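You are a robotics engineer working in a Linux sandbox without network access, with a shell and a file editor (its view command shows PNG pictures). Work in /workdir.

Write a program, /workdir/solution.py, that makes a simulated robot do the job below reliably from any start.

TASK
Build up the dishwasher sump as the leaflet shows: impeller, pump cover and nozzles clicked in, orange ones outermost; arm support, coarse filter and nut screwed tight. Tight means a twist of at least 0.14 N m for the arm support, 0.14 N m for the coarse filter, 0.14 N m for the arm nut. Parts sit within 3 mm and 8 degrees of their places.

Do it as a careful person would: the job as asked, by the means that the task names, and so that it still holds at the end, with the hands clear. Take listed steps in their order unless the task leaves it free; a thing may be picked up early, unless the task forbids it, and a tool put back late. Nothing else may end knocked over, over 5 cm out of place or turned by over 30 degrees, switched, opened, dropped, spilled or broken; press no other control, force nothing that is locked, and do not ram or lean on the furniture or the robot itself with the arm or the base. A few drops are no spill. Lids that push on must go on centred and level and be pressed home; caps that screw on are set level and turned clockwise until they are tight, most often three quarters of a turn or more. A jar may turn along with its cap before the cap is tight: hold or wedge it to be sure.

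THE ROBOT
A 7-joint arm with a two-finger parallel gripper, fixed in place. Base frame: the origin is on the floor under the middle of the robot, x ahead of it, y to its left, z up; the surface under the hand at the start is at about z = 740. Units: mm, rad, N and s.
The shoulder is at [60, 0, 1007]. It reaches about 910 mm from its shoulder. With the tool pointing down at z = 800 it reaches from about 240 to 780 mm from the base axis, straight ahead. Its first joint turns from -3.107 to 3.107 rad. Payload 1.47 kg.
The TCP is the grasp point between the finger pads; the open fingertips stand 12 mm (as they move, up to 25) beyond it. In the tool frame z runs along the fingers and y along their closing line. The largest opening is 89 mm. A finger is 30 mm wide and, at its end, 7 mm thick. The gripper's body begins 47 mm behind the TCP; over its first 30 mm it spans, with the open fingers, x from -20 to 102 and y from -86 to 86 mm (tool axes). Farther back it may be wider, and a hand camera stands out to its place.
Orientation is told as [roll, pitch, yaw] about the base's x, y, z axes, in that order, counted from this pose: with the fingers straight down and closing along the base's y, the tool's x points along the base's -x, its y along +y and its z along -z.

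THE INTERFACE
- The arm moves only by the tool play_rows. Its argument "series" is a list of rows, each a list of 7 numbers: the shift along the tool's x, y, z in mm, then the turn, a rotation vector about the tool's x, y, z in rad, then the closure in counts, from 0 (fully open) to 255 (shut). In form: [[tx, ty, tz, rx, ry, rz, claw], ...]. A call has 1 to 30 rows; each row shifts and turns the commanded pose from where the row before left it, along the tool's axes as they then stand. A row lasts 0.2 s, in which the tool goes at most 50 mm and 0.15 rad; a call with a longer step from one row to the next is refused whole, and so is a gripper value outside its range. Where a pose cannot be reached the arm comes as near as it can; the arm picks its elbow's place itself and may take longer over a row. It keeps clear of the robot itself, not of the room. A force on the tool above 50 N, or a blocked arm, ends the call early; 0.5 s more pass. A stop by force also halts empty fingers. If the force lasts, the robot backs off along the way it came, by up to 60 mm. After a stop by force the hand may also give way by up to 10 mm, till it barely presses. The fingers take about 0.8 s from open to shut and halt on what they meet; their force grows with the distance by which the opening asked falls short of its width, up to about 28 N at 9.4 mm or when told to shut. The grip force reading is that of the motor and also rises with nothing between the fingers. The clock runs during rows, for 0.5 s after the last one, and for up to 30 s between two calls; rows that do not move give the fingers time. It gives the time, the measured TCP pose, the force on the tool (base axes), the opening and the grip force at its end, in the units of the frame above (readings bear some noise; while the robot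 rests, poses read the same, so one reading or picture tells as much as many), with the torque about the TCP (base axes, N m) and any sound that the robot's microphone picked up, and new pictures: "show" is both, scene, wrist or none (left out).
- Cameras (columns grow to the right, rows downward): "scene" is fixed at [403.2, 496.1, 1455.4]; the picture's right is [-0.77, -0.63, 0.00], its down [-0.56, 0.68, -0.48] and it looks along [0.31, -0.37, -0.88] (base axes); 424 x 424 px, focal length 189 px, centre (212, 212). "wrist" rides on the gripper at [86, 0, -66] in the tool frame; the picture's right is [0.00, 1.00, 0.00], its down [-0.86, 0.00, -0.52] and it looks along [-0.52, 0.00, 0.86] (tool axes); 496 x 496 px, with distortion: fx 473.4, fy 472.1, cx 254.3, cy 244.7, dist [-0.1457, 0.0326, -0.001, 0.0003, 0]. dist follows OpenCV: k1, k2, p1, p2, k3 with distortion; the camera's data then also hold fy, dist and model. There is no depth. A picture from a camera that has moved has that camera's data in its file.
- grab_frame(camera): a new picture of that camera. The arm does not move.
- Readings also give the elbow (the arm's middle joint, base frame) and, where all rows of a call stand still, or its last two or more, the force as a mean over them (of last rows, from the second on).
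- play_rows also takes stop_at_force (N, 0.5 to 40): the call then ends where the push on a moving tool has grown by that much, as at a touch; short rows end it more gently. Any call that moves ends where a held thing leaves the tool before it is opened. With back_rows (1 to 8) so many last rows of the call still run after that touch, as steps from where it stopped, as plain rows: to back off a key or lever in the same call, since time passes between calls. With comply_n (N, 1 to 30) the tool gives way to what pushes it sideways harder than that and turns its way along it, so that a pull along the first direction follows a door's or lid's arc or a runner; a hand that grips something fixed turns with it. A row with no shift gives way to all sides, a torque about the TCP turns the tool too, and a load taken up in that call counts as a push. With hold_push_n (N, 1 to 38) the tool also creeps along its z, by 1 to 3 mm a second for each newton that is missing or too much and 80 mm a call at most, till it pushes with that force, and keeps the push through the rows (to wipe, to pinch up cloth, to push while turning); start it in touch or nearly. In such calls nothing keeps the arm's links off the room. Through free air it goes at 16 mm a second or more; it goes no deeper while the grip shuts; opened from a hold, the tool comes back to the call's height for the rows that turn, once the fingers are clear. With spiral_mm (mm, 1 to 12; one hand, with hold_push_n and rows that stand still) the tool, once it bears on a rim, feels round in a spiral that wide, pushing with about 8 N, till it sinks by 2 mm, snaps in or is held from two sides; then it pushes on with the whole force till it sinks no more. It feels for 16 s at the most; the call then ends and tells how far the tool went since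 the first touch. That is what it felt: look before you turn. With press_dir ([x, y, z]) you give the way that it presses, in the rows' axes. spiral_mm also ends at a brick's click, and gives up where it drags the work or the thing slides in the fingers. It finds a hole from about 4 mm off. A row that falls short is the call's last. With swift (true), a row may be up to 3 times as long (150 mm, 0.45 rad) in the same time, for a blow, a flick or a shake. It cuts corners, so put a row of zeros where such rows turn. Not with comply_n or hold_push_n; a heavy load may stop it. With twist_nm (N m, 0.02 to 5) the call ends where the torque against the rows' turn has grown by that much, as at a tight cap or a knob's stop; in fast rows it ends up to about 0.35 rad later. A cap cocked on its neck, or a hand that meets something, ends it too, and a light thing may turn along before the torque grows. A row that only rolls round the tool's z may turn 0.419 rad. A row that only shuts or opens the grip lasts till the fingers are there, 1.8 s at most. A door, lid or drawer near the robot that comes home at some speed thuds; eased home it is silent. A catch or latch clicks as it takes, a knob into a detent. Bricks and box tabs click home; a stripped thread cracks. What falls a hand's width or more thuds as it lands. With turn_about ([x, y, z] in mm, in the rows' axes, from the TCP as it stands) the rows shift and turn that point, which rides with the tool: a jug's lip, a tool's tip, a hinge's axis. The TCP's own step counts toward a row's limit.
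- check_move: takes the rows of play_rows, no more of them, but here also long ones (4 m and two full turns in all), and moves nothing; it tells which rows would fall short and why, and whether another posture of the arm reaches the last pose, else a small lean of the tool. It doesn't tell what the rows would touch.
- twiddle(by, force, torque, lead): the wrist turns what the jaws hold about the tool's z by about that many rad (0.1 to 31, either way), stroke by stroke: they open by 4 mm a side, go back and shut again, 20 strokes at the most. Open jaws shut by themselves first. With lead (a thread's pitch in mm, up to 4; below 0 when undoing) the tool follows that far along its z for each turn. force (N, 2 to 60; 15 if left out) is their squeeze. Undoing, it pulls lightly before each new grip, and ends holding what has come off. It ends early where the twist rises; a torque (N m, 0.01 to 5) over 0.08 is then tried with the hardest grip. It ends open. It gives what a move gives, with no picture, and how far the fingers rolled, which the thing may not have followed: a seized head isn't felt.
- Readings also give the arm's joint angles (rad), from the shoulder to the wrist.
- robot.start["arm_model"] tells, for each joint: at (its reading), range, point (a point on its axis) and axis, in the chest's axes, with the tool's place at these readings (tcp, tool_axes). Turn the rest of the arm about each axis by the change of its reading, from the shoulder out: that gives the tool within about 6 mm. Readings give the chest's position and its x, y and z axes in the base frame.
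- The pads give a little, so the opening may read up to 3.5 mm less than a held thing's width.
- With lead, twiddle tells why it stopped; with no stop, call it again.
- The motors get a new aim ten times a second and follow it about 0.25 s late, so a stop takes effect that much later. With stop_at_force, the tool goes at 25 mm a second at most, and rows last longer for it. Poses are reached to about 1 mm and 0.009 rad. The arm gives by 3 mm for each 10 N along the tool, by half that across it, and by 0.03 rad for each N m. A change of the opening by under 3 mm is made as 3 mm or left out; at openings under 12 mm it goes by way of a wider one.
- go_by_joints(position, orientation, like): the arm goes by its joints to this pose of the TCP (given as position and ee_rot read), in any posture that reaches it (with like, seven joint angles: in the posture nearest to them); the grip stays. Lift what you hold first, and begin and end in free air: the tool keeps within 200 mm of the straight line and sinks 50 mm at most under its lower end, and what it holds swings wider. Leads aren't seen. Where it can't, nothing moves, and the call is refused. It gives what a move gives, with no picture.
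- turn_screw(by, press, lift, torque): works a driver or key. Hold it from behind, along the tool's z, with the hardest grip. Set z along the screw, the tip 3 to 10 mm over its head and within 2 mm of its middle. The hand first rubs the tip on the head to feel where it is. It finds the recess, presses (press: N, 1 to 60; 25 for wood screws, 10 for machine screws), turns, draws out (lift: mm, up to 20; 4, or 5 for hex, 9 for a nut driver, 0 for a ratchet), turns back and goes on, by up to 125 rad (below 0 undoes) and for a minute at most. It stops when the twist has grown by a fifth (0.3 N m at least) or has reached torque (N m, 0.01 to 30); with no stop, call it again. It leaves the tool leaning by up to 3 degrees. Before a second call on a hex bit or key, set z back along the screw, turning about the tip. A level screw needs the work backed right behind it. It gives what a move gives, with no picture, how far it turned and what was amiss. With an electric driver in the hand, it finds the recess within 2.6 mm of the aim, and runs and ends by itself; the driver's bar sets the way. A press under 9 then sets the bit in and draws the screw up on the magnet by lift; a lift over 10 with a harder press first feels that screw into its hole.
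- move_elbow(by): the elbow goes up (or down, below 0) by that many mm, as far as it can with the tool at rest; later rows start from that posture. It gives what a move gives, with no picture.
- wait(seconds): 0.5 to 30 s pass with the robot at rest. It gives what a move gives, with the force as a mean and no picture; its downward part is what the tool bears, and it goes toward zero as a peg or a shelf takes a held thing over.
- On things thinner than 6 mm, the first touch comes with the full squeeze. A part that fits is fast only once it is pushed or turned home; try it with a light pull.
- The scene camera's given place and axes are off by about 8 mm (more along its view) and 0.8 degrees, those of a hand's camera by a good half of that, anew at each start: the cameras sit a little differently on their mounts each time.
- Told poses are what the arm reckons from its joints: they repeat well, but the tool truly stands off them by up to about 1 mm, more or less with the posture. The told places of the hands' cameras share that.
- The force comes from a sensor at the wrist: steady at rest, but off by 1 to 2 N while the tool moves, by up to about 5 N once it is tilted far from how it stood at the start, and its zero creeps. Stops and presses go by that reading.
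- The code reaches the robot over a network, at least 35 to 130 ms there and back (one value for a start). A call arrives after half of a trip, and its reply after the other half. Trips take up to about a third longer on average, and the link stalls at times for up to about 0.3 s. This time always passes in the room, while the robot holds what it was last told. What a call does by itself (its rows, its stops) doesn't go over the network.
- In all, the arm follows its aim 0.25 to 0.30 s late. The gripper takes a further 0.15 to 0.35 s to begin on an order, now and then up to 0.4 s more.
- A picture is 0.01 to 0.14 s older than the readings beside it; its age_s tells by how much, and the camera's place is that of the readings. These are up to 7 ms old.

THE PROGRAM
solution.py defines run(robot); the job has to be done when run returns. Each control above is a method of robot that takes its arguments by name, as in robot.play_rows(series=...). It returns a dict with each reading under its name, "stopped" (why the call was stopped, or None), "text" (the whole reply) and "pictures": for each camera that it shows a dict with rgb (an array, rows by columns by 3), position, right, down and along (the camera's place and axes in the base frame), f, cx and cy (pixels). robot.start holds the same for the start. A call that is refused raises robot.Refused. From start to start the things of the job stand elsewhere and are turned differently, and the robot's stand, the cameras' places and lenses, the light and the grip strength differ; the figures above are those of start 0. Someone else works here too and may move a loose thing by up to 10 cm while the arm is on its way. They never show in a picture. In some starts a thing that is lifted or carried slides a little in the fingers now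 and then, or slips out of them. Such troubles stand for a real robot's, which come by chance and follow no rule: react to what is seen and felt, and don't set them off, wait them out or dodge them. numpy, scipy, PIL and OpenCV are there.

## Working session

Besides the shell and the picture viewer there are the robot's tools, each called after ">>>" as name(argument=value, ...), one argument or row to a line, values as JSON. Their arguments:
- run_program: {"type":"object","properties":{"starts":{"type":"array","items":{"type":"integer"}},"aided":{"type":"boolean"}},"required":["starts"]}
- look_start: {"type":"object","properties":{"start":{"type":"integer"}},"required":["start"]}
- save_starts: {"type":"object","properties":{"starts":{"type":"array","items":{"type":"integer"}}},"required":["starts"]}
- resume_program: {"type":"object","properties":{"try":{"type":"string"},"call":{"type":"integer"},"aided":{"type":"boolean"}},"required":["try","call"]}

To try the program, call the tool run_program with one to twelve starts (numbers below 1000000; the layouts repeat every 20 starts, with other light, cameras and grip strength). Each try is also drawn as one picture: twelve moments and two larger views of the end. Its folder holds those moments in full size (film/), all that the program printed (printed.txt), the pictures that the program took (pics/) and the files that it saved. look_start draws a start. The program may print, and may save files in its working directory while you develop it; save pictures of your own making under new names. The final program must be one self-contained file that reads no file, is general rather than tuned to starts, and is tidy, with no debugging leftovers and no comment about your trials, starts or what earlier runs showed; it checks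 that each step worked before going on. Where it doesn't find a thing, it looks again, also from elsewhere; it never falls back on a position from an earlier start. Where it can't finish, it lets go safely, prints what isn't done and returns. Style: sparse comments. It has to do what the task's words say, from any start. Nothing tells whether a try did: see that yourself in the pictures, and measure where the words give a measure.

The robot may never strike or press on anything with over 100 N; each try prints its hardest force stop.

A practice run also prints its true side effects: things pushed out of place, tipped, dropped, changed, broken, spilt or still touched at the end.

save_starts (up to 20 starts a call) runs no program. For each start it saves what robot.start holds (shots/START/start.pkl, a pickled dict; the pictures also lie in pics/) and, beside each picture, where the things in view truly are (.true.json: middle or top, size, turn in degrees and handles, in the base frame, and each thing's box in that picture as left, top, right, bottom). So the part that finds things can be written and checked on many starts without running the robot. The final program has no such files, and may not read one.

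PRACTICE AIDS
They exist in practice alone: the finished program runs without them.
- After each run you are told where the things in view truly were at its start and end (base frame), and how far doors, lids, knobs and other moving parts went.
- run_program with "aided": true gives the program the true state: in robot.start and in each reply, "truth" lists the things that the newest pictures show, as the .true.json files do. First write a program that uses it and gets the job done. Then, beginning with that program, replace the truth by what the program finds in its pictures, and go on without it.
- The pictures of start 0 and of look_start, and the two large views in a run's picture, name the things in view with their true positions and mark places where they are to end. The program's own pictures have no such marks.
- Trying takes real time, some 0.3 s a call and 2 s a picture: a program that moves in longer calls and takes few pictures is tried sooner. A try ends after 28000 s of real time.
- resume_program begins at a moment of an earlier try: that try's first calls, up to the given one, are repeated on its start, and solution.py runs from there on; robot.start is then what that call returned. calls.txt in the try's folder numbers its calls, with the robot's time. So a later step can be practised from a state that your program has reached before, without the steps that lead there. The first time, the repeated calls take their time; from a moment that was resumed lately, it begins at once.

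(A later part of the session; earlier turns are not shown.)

View /workdir/tmp/a.png

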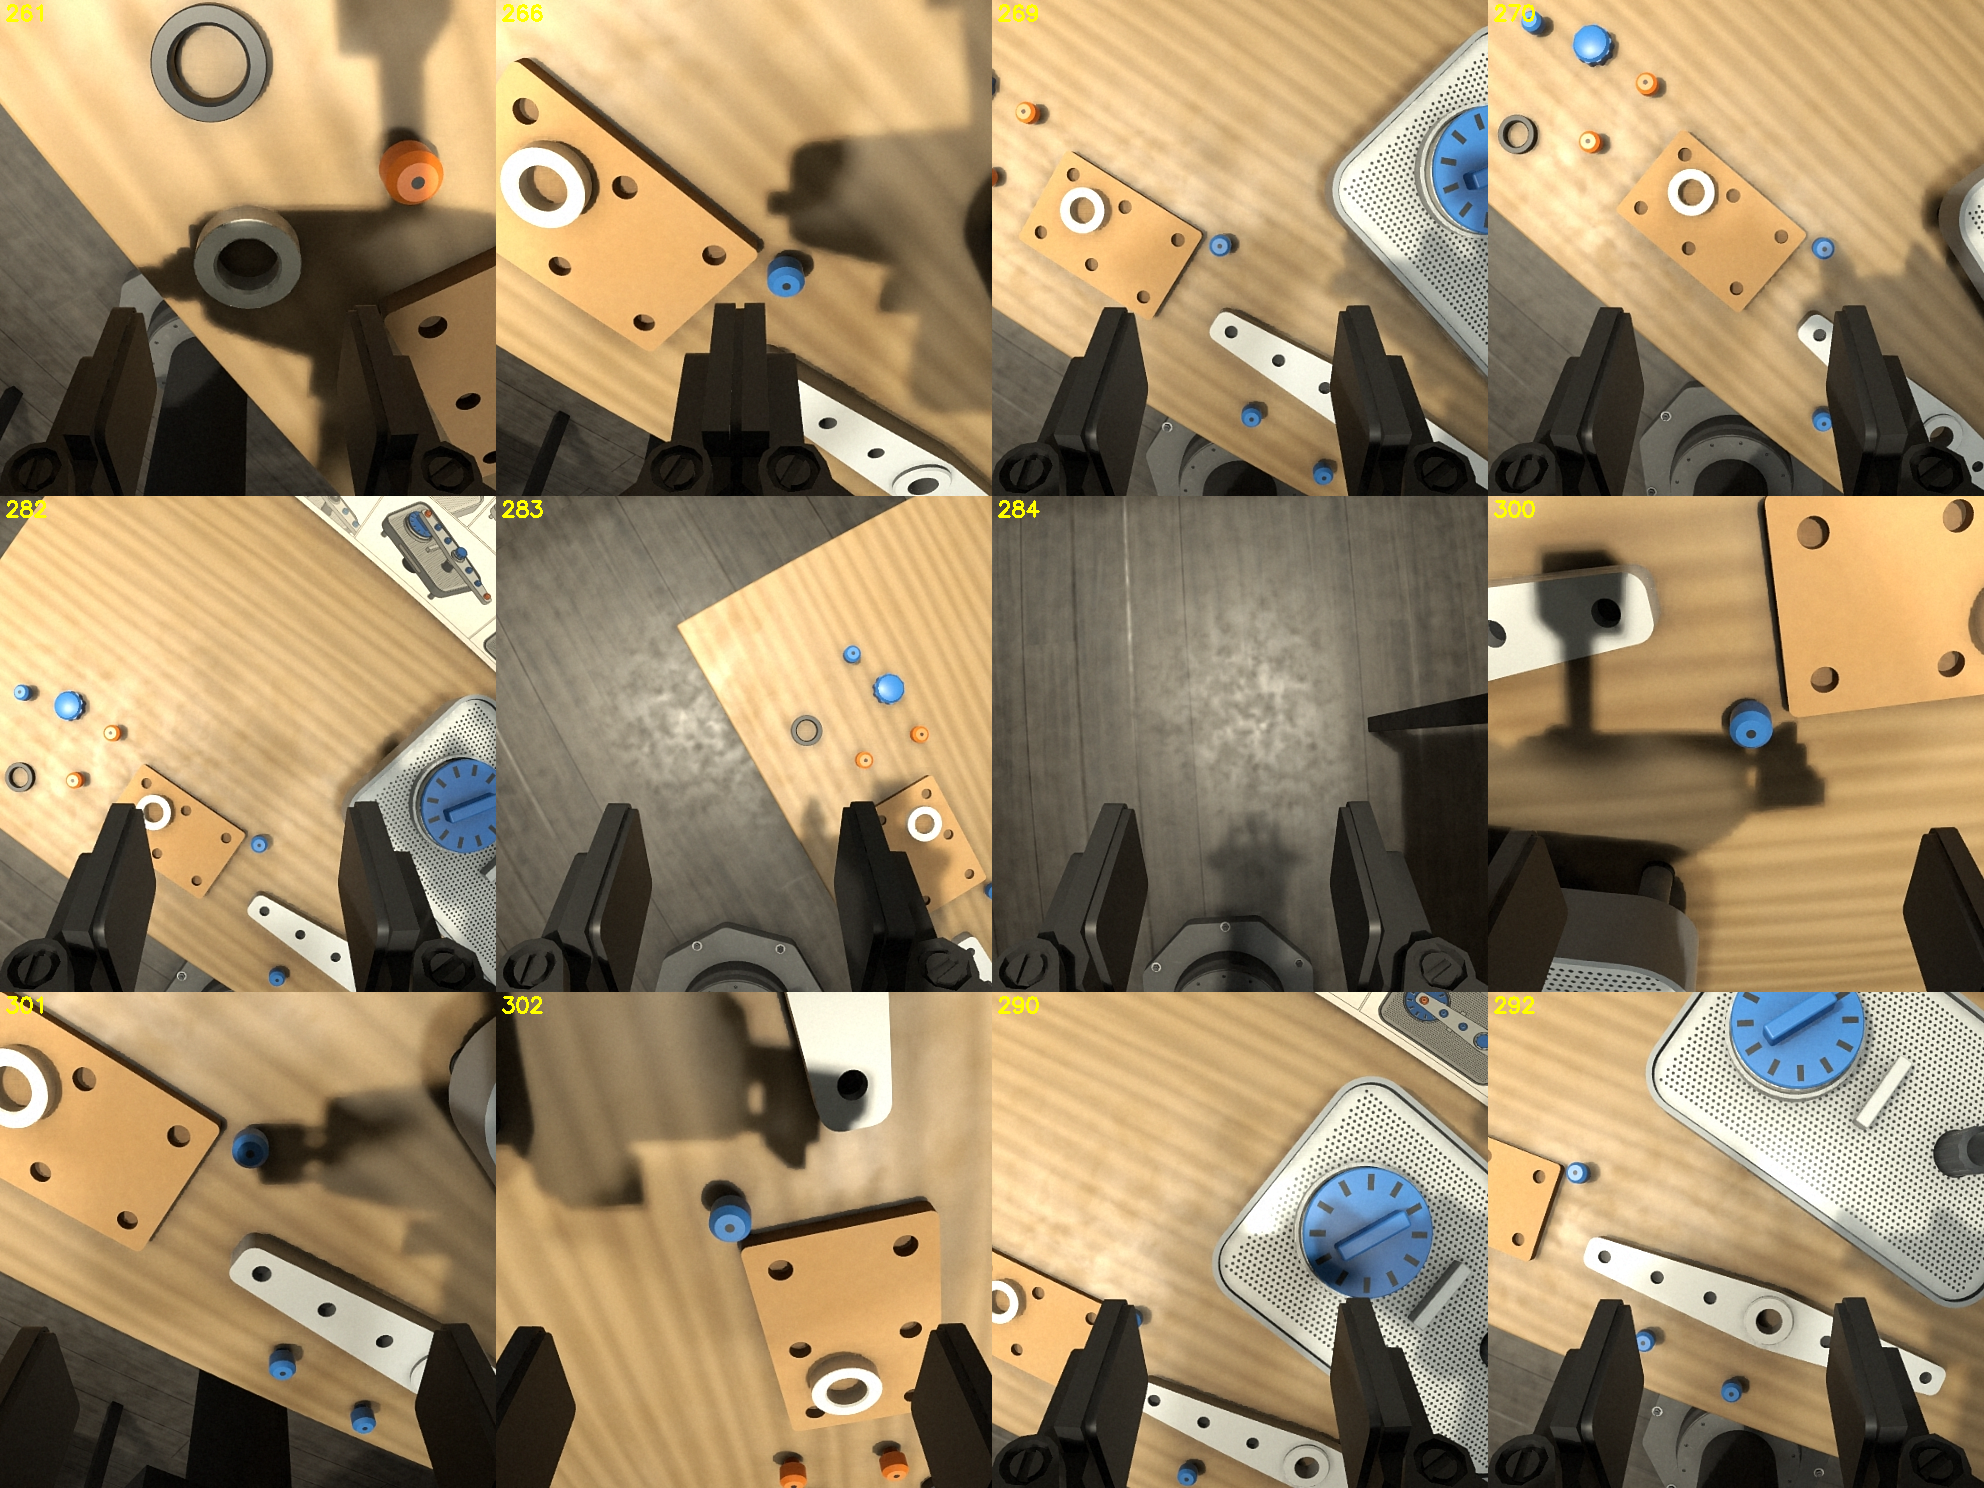

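```bash
cd /workdir/dev && cat hooks.py && cat build.py && cat src/b_shapes.py
```

```text
import pickle, os, time as _time
_LOG = None
_CALLS = [0]
_T = [0.0]
np.set_printoptions(suppress=True, precision=2, linewidth=200)
def log(*a):
    global _LOG
    if _LOG is None: _LOG = open('log.txt', 'w')
    print('[%d %.0f]' % (_CALLS[0], _T[0]), *a, file=_LOG, flush=True)
_LAST = [None]
def note_call(control, arguments):
    _LAST[0] = (control, {k: (len(v) if k == 'series' else v) for k, v in arguments.items() if k not in ('like', 'orientation', 'position', 'press_dir', 'turn_about') and v != 'none'})
    if control == 'go_by_joints': _LAST[0] = (control, np.array(arguments['like']))
def trace(arm, reply):
    _T[0] = reply['t']
    if reply.get('pictures'): TRUTH['now'] = reply.get('truth')
    if _LAST[0] is None: return
    _CALLS[0] += 1
    known = ('stopped', 'text', 't', 'position', 'ee_rot', 'force', 'mean force', 'ft_torque', 'width', 'grasp_force', 'joint angles', 'elbow', "joints allow a turn about the tool's z of", 'pictures', 'chest position', 'chest axes', 'truth')
    extra = {k: v for k, v in reply.items() if k not in known}
    log('   .', _LAST[0][0][:5], _LAST[0][1], 'p', reply['position'], 'F', arm.force.round(1), 'T', reply['ft_torque'], 'w', reply['width'], 'STOP %s' % reply['stopped'][8:(45 if 'as was asked' in reply['stopped'] else 160)] if reply['stopped'] else '', {k: v for k, v in extra.items() if not k.startswith('stopped')} or '', 'dq %s' % (arm.q - _LAST[0][1]) if _LAST[0][0] == 'go_by_joints' and np.abs(arm.q - _LAST[0][1]).max() > 0.1 else '')
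def save_view(name, reply, arm):
    pickle.dump(dict(pic=reply['pictures']['wrist'], p=arm.pose.p, R=arm.pose.R, q=arm.q, width=arm.width, truth=reply.get('truth')), open(name + '.pkl', 'wb'))
def overlay(eye, body, pose, view, zoom=2, crop=True):
    im = cv2.resize((255 * (view.rgb[..., ::-1] / 255.) ** .7).astype(np.uint8), None, fx=zoom, fy=zoom, interpolation=cv2.INTER_CUBIC)
    edges = eye.outline(body, pose, view)
    if len(edges) < 3: return im
    _, px, n = eye.image(edges, pose, view); off, st = view.nearest_edges(px, n, 1.0)
    for u, d, s in zip(px, off, st): cv2.circle(im, tuple(np.round((u + .5) * zoom - .5).astype(int)), 1, (0, 255, 0) if abs(d) < .8 and s > .17 else (0, 0, 255), -1)
    if crop:
        lo, hi = (np.maximum(px.min(0) - 15, 0) * zoom).astype(int), ((px.max(0) + 15) * zoom).astype(int)
        im = im[lo[1]:hi[1], lo[0]:hi[0]]
    return im
SEEN = []
def seen(body, merit, ok): SEEN.append((body, merit, ok))
_N = [0]
TRUTH = {}
_NAMES = {'dishwasher sump': 'sump', 'pump impeller': 'impeller'}
def true_of(body, pose):
    m = pose.out(body.shape.middle)
    c = [t for t in TRUTH.get('now') or [] if _NAMES.get(t['name'], t['name']) == body.name]
    if not c: return ''
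    t = min(c, key=lambda t: norm(np.array(t['centre']) - m))
    return 'ERR %s tilt %.1f/%.1f yaw %.1f/%.1f' % (m - t['centre'], np.degrees(between(pose.axis, Z)), t['tilt'], np.degrees(pose.yaw), t['yaw'])
def report(what, job, body, pose, share, view):
    _N[0] += 1
    d = (pose.out(body.shape.middle) - body.middle)
    log(what, '#%d' % _N[0], body.name, 'share %.2f' % share, 'moved', d, 'tool', d @ view.tool.R, 'rot', np.degrees(rotvec(pose.R @ body.pose.R.T) @ view.tool.R), true_of(body, pose))
    cv2.imwrite('o%03d_%s_%s.jpg' % (_N[0], what, body.name.replace(' ', '')), overlay(job.eye, body, pose, view, 1, False), [cv2.IMWRITE_JPEG_QUALITY, 88])
    pickle.dump(dict(pic=view.picture, p=view.tool.p, R=view.tool.R, width=view.width, state=state_of(job), body=job.eye.bodies.index(body) if body in job.eye.bodies else None, truth=TRUTH.get('now')), open('o%03d.pkl' % _N[0], 'wb'))
def probe(job, what):
    if not PROBE: return
    view = job.look(); body = job.held; x, y, z = job.arm.pose.R.T
    report(what, job, body, *job.eye.fit(body, [view], [slide(X, 2), slide(Y, 2)]), view)
PROBE = True
def state_of(job):
    B = job.eye.bodies
    return dict(bodies=[(b.name, b.local.p, b.local.R, 'arm' if b.carrier is job.arm else B.index(b.carrier) if b.carrier else None) for b in B], mount=(job.eye.mount.p, job.eye.mount.R), level=job.level, wood=job.wood, table=job.table,
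                done=getattr(job, 'done', 0), aim=(job.arm.aim.p, job.arm.aim.R), claw=job.arm.claw, start=job.start, calls=_CALLS[0], n=_N[0])
def checkpoint(job):
    log('=== STEP', job.done, STEPS[job.done].part if job.done < len(STEPS) else 'end', 'after call', _CALLS[0], 'cpu %.0f' % _time.process_time())
    pickle.dump(state_of(job), open('state%02d.pkl' % job.done, 'wb'))
    if job.done >= STOP_AT: raise KeyError('stop')
STOP_AT = 99
RESUME = None
def restore(job, s):
    job.eye.bodies = B = [Body(n, Pose(p, R)) for n, p, R, _ in s['bodies']]
    for b, (_, _, _, c) in zip(B, s['bodies']): b.carrier = job.arm if c == 'arm' else None if c is None else B[c]; b.fast = c not in ('arm', None) and b.name in ('arm support', 'coarse filter', 'arm nut')
    job.eye.mount, job.eye.calibrated, job.level, job.wood = Pose(*s['mount']), True, s['level'], s['wood']
    job.table = s['table']
_KEEP = ('arm_model', 'chest position', 'chest axes')
def _state():
    import base64
    return pickle.loads(base64.b64decode(RESUME))
def patched(robot):
    if RESUME is None: return robot
    class R2:
        start = {**robot.start, **_state()['start']}
        def __getattr__(self, k): return getattr(robot, k)
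    return R2()
def resume(job):
    job.start = {k: job.arm.robot.start[k] for k in _KEEP}
    if RESUME is None: return
    s = _state(); restore(job, s); job.explore = lambda: None
    job.done, job.arm.aim, job.arm.claw = s["done"], Pose(*s["aim"]) if s["aim"] else job.arm.pose, s["claw"]; _CALLS[0] = s['calls']; _N[0] = s['n']
def scanned(scan, fits, views, poses): scan.fits = getattr(scan, 'fits', []) + fits; scan.sets = getattr(scan, 'sets', []) + [(views, poses[0].out(scan.body.shape.middle))] * (len(poses) > 1)
def _pack(v): return dict(pic=v.picture, p=v.tool.p, R=v.tool.R, width=v.width, truth=getattr(v, 'truth', None))
def scan_done(job, scan, fits, views):
    _N[0] += 1; b = scan.body; allv = views + [v for vs, _ in scan.sets for v in vs]
    TRUTH['now'] = [t for v in allv for t in getattr(v, 'truth', None) or [] if not any(norm(k.middle - t['centre']) < 5 for k in job.named(b.name))]
    log('SCAN #%d' % _N[0], b.name, [round(float(f[1]), 2) for f in fits], 'at', job.sump.pose.into(b.middle), true_of(b, b.pose))
    pickle.dump(dict(views=[_pack(v) for v in views], sets=[([_pack(v) for v in vs], m) for vs, m in scan.sets], state=state_of(job), name=b.name), open('s%03d.pkl' % _N[0], 'wb'))
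    ims = [cv2.resize(overlay(job.eye, b, f[0], v, 3), (240, 240)) for f, (vs, _) in zip(fits, scan.sets) for v in (vs * 4)[:4]]
    cv2.imwrite('s%03d.jpg' % _N[0], np.vstack([np.hstack(ims[i:i + 4]) for i in range(0, len(ims), 4)]))
FITS = []
def measured(fits): FITS[:] = fits
TIP_TEST = False
import sys, glob, re, base64, os
def source(final=False, extra=None, state=None, sets=()):
    parts = [open(f).read().rstrip('\n') for f in sorted(glob.glob('/workdir/dev/src/*.py'))]
    if not final: parts.insert(1, open('/workdir/dev/hooks.py').read())
    if extra: parts.append(open(extra).read())
    if state: parts.append('RESUME = %r' % base64.b64encode(open(state, 'rb').read()))
    parts += list(sets)
    s = '\n\n\n'.join(parts) + '\n'
    if final: s = ''.join(l for l in s.splitlines(True) if not l.rstrip().endswith('#dev'))
    return s
if __name__ == '__main__':
    a = sys.argv[1:]; final = '--final' in a
    extra = next((x for x in a if x.endswith('.py')), None); state = next((x for x in a if x.endswith('.pkl')), None)
    open('/workdir/solution.py', 'w').write(source(final, extra, state, [x for x in a if '=' in x]))
    compile(open('/workdir/solution.py').read(), 'solution.py', 'exec')
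    if state:
        import pickle; print('resume at call', pickle.load(open(state, 'rb'))['calls'])
class Sweep:
    """An (r, z) outline swept round a rectangular core; a solid of revolution if there is none."""
    CELL = 0.2

    def __init__(self, outline, at=(0, 0), core=(0, 0), taper=0.0):
        self.outline = np.array(outline, float)
        self.at, self.core, self.taper = np.array(at, float), np.array(core, float), taper
        self.corner = np.array([0, self.outline[:, 1].min() - 2])
        cells = (self.outline - self.corner) / self.CELL
        mask = np.zeros(cells.max(0).astype(int)[::-1] + 12, np.uint8)
        cv2.fillPoly(mask, [np.round(cells * 16).astype(np.int32)], 1, shift=4)
        self.depth = self.CELL * (cv2.distanceTransform(mask, cv2.DIST_L2, 3)
                                  - cv2.distanceTransform(1 - mask, cv2.DIST_L2, 3))

    def inside(self, points):
        """How deep the points lie in the solid."""
        x, y = np.abs(points[..., 0] - self.at[0]), np.abs(points[..., 1] - self.at[1])
        r = np.hypot(np.maximum(x - self.core[0], 0), np.maximum(y - self.core[1] + self.taper * x, 0))
        rows, columns = self.depth.shape
        return self.depth[np.clip((points[..., 2] - self.corner[1]) / self.CELL + 0.5, 0, rows - 1).astype(int),
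                          np.minimum(r / self.CELL + 0.5, columns - 1).astype(int)]

    def loop(self, r, z, step):
        """Points and tangents once round the core."""
        a, b = self.core
        arc = np.linspace(0, np.pi / 2, 16)
        quarter = np.vstack([[a + r, 0], np.c_[a + r * np.cos(arc), b - self.taper * a + r * np.sin(arc)], [0, b + r]])
        length = np.r_[0, np.cumsum(norm(np.diff(quarter, axis=0), axis=1) + 1e-6)]
        count = max(2, int(length[-1] / step))
        s = (np.arange(count) + 0.5) / count * length[-1]
        here, ahead = (np.c_[np.interp(s + d, length, quarter[:, 0]), np.interp(s + d, length, quarter[:, 1])]
                       for d in (-0.02, 0.02))
        way = (ahead - here) / (norm(ahead - here, axis=1)[:, None] + 1e-9)
        return np.vstack([np.c_[here * sign + self.at, np.full(count, z), way * sign, np.zeros(count)]
                          for sign in itertools.product((1, -1), repeat=2)])

    def sides(self):
        return [(a, b) for a, b in zip(self.outline, np.roll(self.outline, -1, 0)) if a[0] or b[0]]

    def edges(self, step):
        return np.vstack([self.loop(r, z, min(step, r / 2 + self.core.max())) for r, z in self.outline if r > 0])

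    def limbs(self, eye, step):
        """The lines along which round walls turn away from the eye."""
        lines = [np.zeros((0, 6))]
        sight = eye[:2] - self.at
        for (r, z0), (r1, z1) in self.sides():
            if r == r1 and z1 > z0 + 2 and r < norm(sight) and not self.core.any():
                z = np.linspace(z0 + 0.5, z1 - 0.5, int((z1 - z0) / step) + 2)
                for sign in (1, -1):
                    foot = self.at + r * flat(bearing(sight) + sign * np.arccos(r / norm(sight)))[:2]
                    lines.append(np.c_[np.tile(foot, (len(z), 1)), z, np.tile(Z, (len(z), 1))])
        return np.vstack(lines)

    def skin(self, step, caps=True):
        rings = [self.loop(r, z, step)[:, :3] for a, b in self.sides() if caps or a[0] == b[0]
                 for r, z in np.linspace(a, b, int(norm(b - a) / step) + 1, endpoint=False)]
        if self.core.any():
            x, y = np.meshgrid(*(np.linspace(-c, c, int(2 * c / step) + 2) for c in self.core))
            top = np.c_[x.ravel() + self.at[0], y.ravel() + self.at[1], np.full(x.size, self.outline[-1, 1])]
            rings.append(top[np.abs(y.ravel()) <= self.core[1] - self.taper * np.abs(x.ravel())])
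        return np.vstack(rings)


def block(r, z0, z1, **where):
    return Sweep([(0, z0), (r, z0), (r, z1), (0, z1)], **where)


class Shape:
    """A main solid, less its holes, with fittings. Its origin is the middle of its underside.

    tilts: how its axis can stand when it rests, the usual ways first. period: after what turn it looks the same.
    """

    def __init__(self, colour, main, holes=(), fittings=(), tilts=(0,), period=0.0):
        self.colour, self.main, self.holes, self.fittings = colour, main, holes, fittings
        self.tilts, self.period = np.radians(tilts), period
        size = 2 * (main.core.max() + main.outline[:, 0].max())
        self.step = np.clip(size / 40, 0.8, 3.0)
        self.skin = self.gather(lambda sweep: sweep.skin(np.clip(size / 25, 2.0, 4.5), sweep not in holes))
        self.lines = self.gather(lambda sweep: sweep.edges(self.step))
        self.low, self.high = self.skin.min(0) - 0.5, self.skin.max(0) + 0.5
        self.height = self.skin[:, 2].max()
        self.middle = Z * self.height / 2
        self.radius = norm(self.skin - self.middle, axis=1).max()
        self.small = self.radius < 17.5

    def gather(self, sample):
        points = sample(self.main)
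        for hole in self.holes:
            points = points[hole.inside(points) < -0.3]
        return np.vstack([points] + [sample(sweep) for sweep in (*self.holes, *self.fittings)])

    def solid(self, points):
        full = self.main.inside(points) > 0.45
        for hole in self.holes:
            full[full] = hole.inside(points[full]) < -0.3
        for fitting in self.fittings:
            full |= fitting.inside(points) > 0.45
        return full

    def edges(self, eye):
        return np.vstack([self.lines] + [sweep.limbs(eye, self.step) for sweep in (self.main, *self.fittings)])

    def resting(self, spot, yaw=0.0, tilt=0.0, level=TABLE):
        """Its pose when it rests on a level surface with its middle over the spot."""
        R = turn(Z * yaw) @ turn(Y * tilt)
        return Pose([*(spot[:2] - (R @ self.middle)[:2]), level - (self.skin @ R[2]).min()], R)

    def all_rests(self, spot, level):
        return [self.resting(spot, yaw, tilt, level) for tilt in self.tilts
                for yaw in np.arange(0, 6.2 if tilt % np.pi else 0.1, np.pi / 4)]


NECK, WELL, PUMP, DRAIN = (65, 0), (-70, 0), (0, -50), (0, 52)
JETS = (50, 95, 140)
NOZZLE = [(0, 0), (3.5, 0), (4.7, 1.6), (4.7, 7.2), (8.4, 7.2), (8.4, 16.2), (5.9, 19.3), (1.8, 19.3), (0, 19.3)]
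SHAPES = {
    'sump': Shape(
        'grey', Sweep([(0, 38), (30.2, 38), (30.2, 73), (26.1, 73), (26.1, 66), (19.2, 66), (19.2, 42), (0, 42)],
                      core=(109.8, 59.8)),
        holes=[block(40.75, 4.4, 42, at=WELL), block(23.8, 36.2, 42, at=PUMP), block(9.85, 34.2, 42, at=DRAIN),
               block(33.8, 36.2, 42, at=NECK)],
        fittings=[Sweep([(33.8, 36.2), (36.6, 36.2), (36.6, 50), (33.8, 50)], at=NECK),
                  Sweep([(40.75, 0), (44, 0), (44, 40), (40.75, 40)], at=WELL),
                  Sweep([(0, 4.4), (19, 4.4), (19, 15), (16, 18), (0, 18)], at=WELL),
                  block(4, 36.2, 49, at=NECK), block(2.5, 36.2, 47, at=PUMP)], period=2 * np.pi),
    'diverter disc': Shape(
        'green', Sweep([(4.4, 0), (32.5, 0), (32.5, 4), (9, 4), (9, 15), (8, 16), (4.4, 16)]),
        holes=[block(6.9, 0, 4, at=21 * flat(a)[:2]) for a in (0, 2 * np.pi / 3)], period=2 * np.pi),
    'check valve': Shape(
        'red', Sweep([(0, 0), (8.2, 0), (9.3, 1.5), (9.3, 7.4), (5.7, 7.4), (5.7, 22.4), (4.3, 23.9), (0, 23.9)]),
        tilts=(0, 101)),
    'impeller': Shape(
        'white', Sweep([(2.8, 0), (19.7, 0), (19.7, 2.4), (7, 2.4), (7, 16.8), (6, 17.7), (2.8, 17.7)])),
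    'pump cover': Shape('dark', Sweep([(0, 0), (23.4, 0), (23.4, 23.1), (21.9, 24.6), (0, 24.6)])),
    'arm support': Shape(
        'dark', Sweep([(0, 13.4), (38.8, 13.4), (38.8, 1), (39.9, 0), (42, 0), (42, 16.5), (40.5, 18), (15, 18),
                       (15, 62.8), (10, 62.8), (10, 101), (8.3, 102.7), (4, 102.7), (4, 112), (2.9, 113.3),
                       (0, 113.3)]), tilts=(0, 110.8)),
    'filter screen': Shape(
        'grey', block(25, 0, 3, core=(110, 60)),
        holes=[block(16.3, 0, 3, at=NECK), block(40.75, 0, 3, at=WELL)],
        fittings=[Sweep([(40.75, 0), (45, 0), (45, 14), (40.75, 14)], at=WELL), block(1, 3, 17, core=(4, 25))],
        period=2 * np.pi),
    'fine filter': Shape(
        'grey', Sweep([(36, 0), (39, 0), (39, 76), (40, 76), (40, 86), (36, 86)]), tilts=(0, 90)),
    'coarse filter': Shape(
        'blue', Sweep([(0, 82.8), (21.5, 82.8), (21.5, 0), (24, 0), (24, 82.8), (40.8, 82.8), (40.8, 85.7), (0, 85.7)]),
        fittings=[block(1, 85.7, 101.2, core=(21, 4.4))], tilts=(0, 78), period=np.pi),
    'bearing ring': Shape('white', Sweep([(10.5, 0), (18, 0), (18, 10), (11.5, 10), (10.5, 9)])),
    'spray arm': Shape(
        'grey', block(6, 0, 16, core=(150, 18), taper=0.074),
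        holes=[block(10.4, 0, 16)] + [block(5.15, 8.5, 16, at=(side * r, 0)) for r in JETS for side in (1, -1)],
        fittings=[Sweep([(10.4, 16), (19, 16), (19, 20), (10.4, 20)])], period=np.pi),
    'blue nozzle': Shape('blue', Sweep(NOZZLE), tilts=(0, 90, 57, 130, 180)),
    'orange nozzle': Shape('orange', Sweep(NOZZLE), tilts=(0, 90, 57, 130, 180)),
    'thrust washer': Shape('dark', Sweep([(10.7, 0), (16, 0), (16, 7.2), (11.6, 7.2), (10.7, 6.4)])),
    'arm nut': Shape(
        'blue', Sweep([(0, 12), (4.3, 12), (4.3, 0), (14.9, 0), (14.9, 12.8), (12.8, 15.9), (0, 15.9)]),
        tilts=(0, 90, 180)),
    'nozzle holder': Shape('tan', block(1, 0, 10, core=(64, 41.5)), period=np.pi),
    'leaflet': Shape('grey', block(1, 0, 8, core=(147.5, 209)), tilts=(60,)),
}


class Body:
    """A thing in the room; it moves along with its carrier, if it has one, and may be screwed fast to it."""

    def __init__(self, name, pose):
        self.name, self.shape = name, SHAPES[name]
        self.carrier, self.local, self.fast = None, pose, False

    @property
    def pose(self):
        return self.carrier.pose @ self.local if self.carrier else self.local

    @pose.setter
    def pose(self, pose):
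        self.local = self.carrier.pose.inverse() @ pose if self.carrier else pose

    @property
    def middle(self):
        return self.pose.out(self.shape.middle)

    def ride(self, carrier):
        pose, self.carrier = self.pose, carrier
        self.pose = pose

    def skin(self):
        return self.pose.out(self.shape.skin)
```

```bash
cd /workdir/dev && cat src/f_plan.py
```

```text
MARGINS = np.array([0, 0.5, 1, 1, 2, 4, 5])
ROOMY = 25.0
FLATTEST, WIDEST = 1.29, 1.8
SLIGHT_LEANS = tuple(np.radians(np.outer([10, 20, 30], [1, -1]).ravel()))
STEEP_LEANS = tuple(np.radians(np.outer([40, 50, 60, 70, 77, 85, 97, 110, 130, 150], [1, -1]).ravel()))


def hand_gap(points, width, most=ROOMY):
    """How far points, in tool axes, keep from the hand."""
    x, y, z = points[:, 0], np.abs(points[:, 1]), points[:, 2]
    for (low, high), margin in zip(hand_boxes(width), MARGINS):
        a, b = low - margin - most, high + margin + most
        near = (x > a[0]) & (x < b[0]) & (y > a[1]) & (y < b[1]) & (z > a[2]) & (z < b[2])
        if near.any():
            close = np.c_[x[near], y[near], z[near]]
            most = min(most, norm(close - np.clip(close, low, high), axis=1).min() - margin)
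    return most


def hand_height(tool, width, boxes=None):
    """The height of the lowest corner of the hand, or of its first boxes."""
    up = tool.R[2] * [1, -np.sign(tool.R[2, 1]), 1]
    return tool.p[2] + ((hand_boxes(width) * up).min(1).sum(1) - 2 * MARGINS)[:boxes].min()


class Space:
    """The room that some things and the table leave for the robot and its load."""

    def __init__(self, bodies, chain, level):
        self.points = np.vstack([body.skin() for body in bodies] + [chain.base])
        self.columns, self.tree = self.points.T.copy(), cKDTree(self.points)
        self.chain, self.level = chain, level

    def round_hand(self, tool, width):
        return hand_gap((tool.R.T @ self.columns).T - tool.p @ tool.R, width)

    def round_points(self, points, radii=0.0):
        distances = self.tree.query(points, distance_upper_bound=np.max(radii) + ROOMY)[0]
        return min(ROOMY, (distances - radii).min())

    def round_links(self, q):
        tool, _, joints = self.chain.forward(q)
        centres = np.vstack([[tool.back(d).p for d in (190, 230, 270)], np.linspace(joints[5], joints[3], 6)])
        radii = np.r_[np.full(3, 55), np.full(6, 80)]
        return min(self.round_points(centres, radii), (centres[:, 2] - radii).min() - self.level)

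    def round_tool(self, tool, width, load):
        room = min(self.round_hand(tool, width), hand_height(tool, width) - self.level)
        if load is None:
            return room
        points = tool.out(load)
        return min(room, self.round_points(points), points[:, 2].min() - self.level)

    def passable(self, poses, width, load):
        """Whether the hand and its load can go through the poses; near the ends they need less room."""
        ends = [(end, min(self.round_tool(end, width, load), 12)) for end in (poses[0], poses[-1])]
        for pose in poses[1:-1]:
            need = min(room - 1.5 + 0.2 * norm((pose.p - end.p)[:2]) + 15 * norm(rotvec(pose.R @ end.R.T))
                       for end, room in ends)
            if self.round_tool(pose, width, load) < min(need, 20):
                return False
        return True

    def reachable(self, poses, q):
        """Whether the arm can follow the poses from this posture."""
        for pose in poses:
            q = self.chain.solve(pose, q)
            if q is None or self.round_links(q) < -5:
                return False
        return True


class Hold(NamedTuple):
    """Where a part can be pinched: its width, between which heights, across which bearing, how far along its x."""
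    width: float
    low: float
    high: float
    across: float = None
    along: float = 0.0

    def opened(self, by):
        return min(self.width + by, OPEN)


HOLDS = {
    'diverter disc': [Hold(18, 5.5, 15)],
    'check valve': [Hold(12, 11, 22)],
    'impeller': [Hold(14, 9.5, 17)],
    'pump cover': [Hold(46.8, 8.5, 23)],
    'arm support': [Hold(30, 22, 62), Hold(20, 64, 100), Hold(84, 1, 17)],
    'filter screen': [Hold(10, 4.5, 17, 0), Hold(52, 4.5, 17, np.pi / 2)],
    'fine filter': [Hold(80, 77.5, 86)],
    'coarse filter': [Hold(11, 87.5, 101, np.pi / 2), Hold(48, 5, 80)],
    'bearing ring': [Hold(36, 2, 10)],
    'spray arm': [Hold(48, 2, 16, np.pi / 2), Hold(39, 16.8, 20),
                  *(Hold(30, 2, 16, np.pi / 2, x) for x in (135, -135))],
    'blue nozzle': [Hold(17, 9.5, 16)],
    'orange nozzle': [Hold(17, 9.5, 16)],
    'thrust washer': [Hold(32, 1.8, 7.4)],
    'arm nut': [Hold(31.5, 2.5, 13)],
}


class Grasp(NamedTuple):
    cost: float
    hold: Hold
    lean: float
    opening: float
    tool: Pose


class Route(NamedTuple):
    """A grasp, and the pose on the table that the body first has to be carried or dragged to, if any."""
    grasp: Grasp
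    rest: Pose = None
    dragged: bool = False


def firm_holds(name):
    return HOLDS[name][:2 if name == 'filter screen' else 1]


def above(tool, hold, floor):
    return all(hand_height(tool, hold.opened(by)) > floor + 1.5 for by in (0, 14))


@functools.cache
def pad_places(name, hold, lean, heading):
    """Tool poses at which the pads bear well, in axes at the hold whose x is the heading; the best come first."""
    R, tip, shape = hand(0, lean), fingertip(hold.width), SHAPES[name]
    skin = (shape.skin - X * hold.along) @ turn(Z * heading)
    line = np.linspace(Z * hold.low, Z * hold.high, 40)
    heights = np.arange(hold.low - 12 * bool(lean), hold.high + 12, max(1, (hold.high - hold.low) / 10))
    places = []
    for height, aside in itertools.product(heights, np.arange(-12, 13, 2) if lean else [0]):
        tool = Pose([aside, 0, height], R).back(tip)
        x, _, z = tool.into(line).T
        touching = (np.abs(x) < 13) & (z < tip - 1.5 * bool(lean) + 0.1) & (z > tip - 28)
        length = touching.mean() * (hold.high - hold.low)
        flat_on_small = shape.small and FLATTEST < abs(lean) < WIDEST
        high_enough = not flat_on_small or hand_height(tool, hold.width, 1) > hold.low - 1.5
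        if length > min(4.5, 0.45 * (hold.high - hold.low)) and high_enough:
            cost = 8 / min(length, 22) + abs(x[touching].mean()) / 40 + abs(height - shape.height / 2) / 200
            places.append((cost, tool))
    return [(cost, tool) for cost, tool in sorted(places, key=lambda place: place[0])
            if all(hand_gap(tool.into(skin), hold.opened(by), 2) > 0.7 for by in (2, 14))]


def tipped(shape, grasp, pose):
    """How to let go of a part at a resting pose: the hand cannot lie flat, so a small part is left to settle."""
    if not shape.small:
        return pose
    if pose.axis[2] < 0.98:
        fingers = hand_height(pose @ grasp.tool, grasp.hold.width, 1)
        return pose + Z * max(0, pose.out(shape.skin)[:, 2].min() + 2.5 - fingers)
    foot = max(r for r, z in shape.main.outline if z == 0)
    angle = np.clip(abs(grasp.lean) - FLATTEST, 0, 0.6 * np.arctan(foot / shape.skin[:, 2].mean()))
    return pose @ Pose(Z * foot * np.sin(angle), turn(-np.sign(grasp.lean) * angle * grasp.tool.R[:, 1]))


class Planner:
    """Chooses grasps on a body, and places for it on the table."""

    def __init__(self, body, space, table, shunned):
        self.body, self.space, self.table, self.chain, self.shunned = body, space, table, space.chain, shunned

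    def access(self, tool, width, least=1):
        """The cost of coming to this pose along the tool's axis, and the posture there; None if it is barred."""
        room = self.space.round_hand(tool, width)
        q = self.chain.solve(tool) if room > least else None
        if q is None or self.space.round_links(q) < 0 or any(self.chain.solve(near, q) is None
                                                             for near in (tool.back(80), tool + Z * 45)):
            return None
        room = min(room, *(self.space.round_hand(tool.back(d), width) for d in (22, 45)))
        wrist_reach = norm((tool.back(Chain.WRIST + 60).p - self.chain.base)[:2])
        strain = (ramp(abs(q[6]), 2.2, 2.9) + ramp(q[3], 0.9, 0.45) + ramp(q[3], 2.85, 3.05) + ramp(abs(q[4]), 1.5, 3)
                  + ramp(q[5], -1.2, -1.55) + 0.04 * abs(q[6]) + 2 * ramp(wrist_reach, 330, 170))
        failures = sum(norm(tool.p - bad.p) < 25 and norm(rotvec(tool.R.T @ bad.R)) < 0.4 for bad in self.shunned)
        if room > 1 and failures < 2:
            return 5 / min(room, 15) + between(tool.axis, -Z) ** 2 + strain + 2 * failures, q
        return None

    def blindness(self, tool, pose):
        """How far other things are in the way when the camera looks at the body from over the grasp."""
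        sight = np.linspace(pose.out(self.body.shape.middle), tool.back(55).out(CAMERA.p), 24)[2:]
        return ramp(self.space.round_points(sight), 12, 4)

    def grasp(self, pose, hold, lean, heading, floor):
        """The best grasp from this side that keeps the hand above the floor, if it can be reached."""
        name, frame = self.body.name, Pose(X * hold.along, turn(Z * heading))
        if (pose.R @ frame.R @ hand(0, lean))[2, 2] > -0.35:
            return None
        places = pad_places(name, hold, lean, 0 if hold.across is None else heading)
        places = ((cost, frame @ tool) for cost, tool in places if above(pose @ frame @ tool, hold, floor))
        cost, tool = next(places, (0, None))
        if not tool or hand_gap(tool.into(self.body.shape.skin), hold.opened(7), 2) < 0.5:
            return None
        narrow = self.space.round_hand(pose @ tool, hold.opened(14)) < 5
        opening = hold.opened(7 if narrow else 14)
        access = self.access(pose @ tool, opening)
        if access:
            cost += access[0] + 0.5 * (narrow + HOLDS[name].index(hold)) + 3 * self.blindness(pose @ tool, pose)
            return Grasp(cost, hold, lean, opening, tool)
        return None

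    def grasps(self, leans, pose=None, holds=None):
        """The grasps that can be reached, cheapest first; in the sump a shallow one may have to do."""
        pose, found = pose or self.body.pose, []
        holds = holds or [hold for hold in HOLDS[self.body.name] if not hold.along]
        foot = pose.out(self.body.shape.skin)[:, 2].min()
        for floor in foot + np.array([0, 3, 5, 9, 15] if foot > self.space.level + 25 else [0]):
            for hold, lean in itertools.product(holds, leans):
                keyed = hold.across is not None
                headings = hold.across + np.array([-0.5, 0.5]) * np.pi if keyed else np.radians(range(0, 360, 15))
                found += filter(None, (self.grasp(pose, hold, lean, heading, floor) for heading in headings))
            if found:
                break
        return sorted(found, key=lambda grasp: grasp.cost)

    def places(self, grasp, poses, bias=0.0, least=1):
        """(cost, pose) for those poses that the body can be brought to in this grasp; bias favours a low last joint."""
        options = []
        for pose in poses:
            tool = tipped(self.body.shape, grasp, pose) @ grasp.tool
            access = above(tool, grasp.hold, self.space.level) and self.access(tool, grasp.hold.opened(8), least)
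            if access:
                options.append((access[0] + bias * access[1][6], pose))
        return sorted(options, key=lambda option: option[0])

    def spots(self):
        """Bare places within easy reach, roomy and near ones first."""
        low, high = self.table.min(0), self.table.max(0)
        grid = np.mgrid[low[0]:high[0]:20, low[1]:high[1]:20].reshape(2, -1).T
        reach = norm(grid - self.chain.base[:2], axis=1)
        room = cKDTree(self.space.points[:, :2]).query(grid)[0]
        room = np.minimum(room, [inset(self.table, spot) - 15 for spot in grid])
        cost = (norm(grid - self.body.middle[:2], axis=1) / 400 + np.abs(reach - 490) / 200
                - np.minimum(room, self.body.shape.radius + 55) / 25)
        chosen = []
        for i in np.argsort(cost):
            if 290 < reach[i] < 660 and room[i] > 30 and all(norm(grid[i] - spot) > 45 for spot in chosen):
                chosen.append(grid[i])
        return chosen[:14]

    def room(self, pose):
        return self.space.round_points(pose.out(self.body.shape.skin[::3]))

    def supported(self, pose):
        skin = self.body.shape.skin
        return min(inset(self.table, point) for point in pose.out(skin[::len(skin) // 30])) > 12

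    def rests(self, spot, tilt):
        """Resting poses at the spot in which the body keeps clear of the rest."""
        shape = self.body.shape
        poses = [shape.resting(spot, yaw, tilt, self.space.level) for yaw in np.radians(range(0, 360, 20))]
        return [pose for pose in poses if self.room(pose) > 15 and self.supported(pose)]

    def rest_places(self, grasp, poses):
        """The places among resting poses; a lying body is rolled so that the fingers close level."""
        roll = Pose(R=turn(Z * (np.pi * (grasp.lean < 0) - np.pi / 2 - bearing(grasp.tool.R[:, 1]))))
        return self.places(grasp, [pose if pose.axis[2] > 0.98 else pose @ roll for pose in poses], least=10)

    def transfer(self, grasps, tilt, leans, holds=None):
        """A grasp, and a pose on the table to bring the body to, from which it can be taken with one of the leans."""
        rests = [self.rests(spot, tilt) for spot in self.spots()]
        kinds = {(grasp.hold, grasp.lean): grasp for grasp in grasps[::-1]
                 if abs(abs(grasp.lean) - tilt) < (1.2 if tilt else WIDEST)}
        plans = []
        for grasp in sorted(kinds.values(), key=lambda grasp: grasp.cost):
            for rank, poses in enumerate(rests):
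                places = self.rest_places(grasp, poses)[:None if tilt else 1]
                found = [(grasp.cost + cost + then.cost + 0.1 * rank, grasp, pose) for cost, pose in places
                         for then in self.grasps(leans, pose, holds)[:1]]
                plans += found
                if found:
                    break
            if len(plans) > 3:
                break
        return min(plans, key=lambda plan: plan[0], default=(None,))[1:]

    def direct(self, pose, seats):
        """A grasp in which the body can go straight from this pose to one of its seats."""
        shape, name = self.body.shape, self.body.name
        leans = (0, *SLIGHT_LEANS) if shape.radius > 100 else (0,)
        grasps = self.grasps(leans, pose, firm_holds(name))[:12 if shape.period else 1]
        plans = [(grasp.cost + cost, grasp) for grasp in grasps for cost, _ in self.places(grasp, seats)]
        return min(plans, key=lambda plan: plan[0], default=(0, None))[1]

    def haul(self, seats):
        """A weak grasp, and a pose close by to drag the body to, from which it can go on to its seat."""
        start, holds = self.body.pose, HOLDS[self.body.name][1:]
        grasps = self.grasps((0,), holds=holds[:1]) + self.grasps((0, *SLIGHT_LEANS, *STEEP_LEANS[:6]), holds=holds[1:])
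        grasps.sort(key=lambda grasp: grasp.cost)
        least, ways = min(self.room(start) - 1, 3), np.radians(range(0, 360, 30))
        for distance, angle, way in itertools.product((30, 50, 75, 110), (0, 0.25, -0.25), ways):
            path = [start.turned(turn(Z * angle * share), start.p) + flat(way) * distance * share
                    for share in np.linspace(0, 1, 12)]
            if not (grasps and self.supported(path[-1]) and all(self.room(pose) > least for pose in path)):
                continue
            then = self.direct(path[-1], seats)
            for grasp in grasps if then and then.cost < 4 else []:
                tools = [pose @ grasp.tool for pose in path]
                if (all(self.space.round_hand(tool, grasp.opening) > 1 for tool in tools)
                        and self.space.reachable(tools, self.chain.solve(tools[0]))):
                    return Route(grasp, path[-1], True)
        return None

    def route(self, seats):
        """How to take the body next; None if there is no way."""
        body, tilts = self.body, self.body.shape.tilts
        if body.pose.axis[2] > 0.98:
            if grasp := self.direct(body.pose, seats):
                return Route(grasp)
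            on_table = body.pose.p[2] < self.space.level + 3
            if body.name == 'spray arm' and on_table and (route := self.haul(seats)):
                return route
        grasps = self.grasps((0, *SLIGHT_LEANS, *STEEP_LEANS))
        plan = self.transfer(grasps, 0, (0,), firm_holds(body.name))
        if not plan and len(tilts) > 1:
            plan = self.transfer(grasps, tilts[1], STEEP_LEANS[10:14:2] if body.shape.small else STEEP_LEANS[4:10:2])
        return Route(*plan) if plan else None
```

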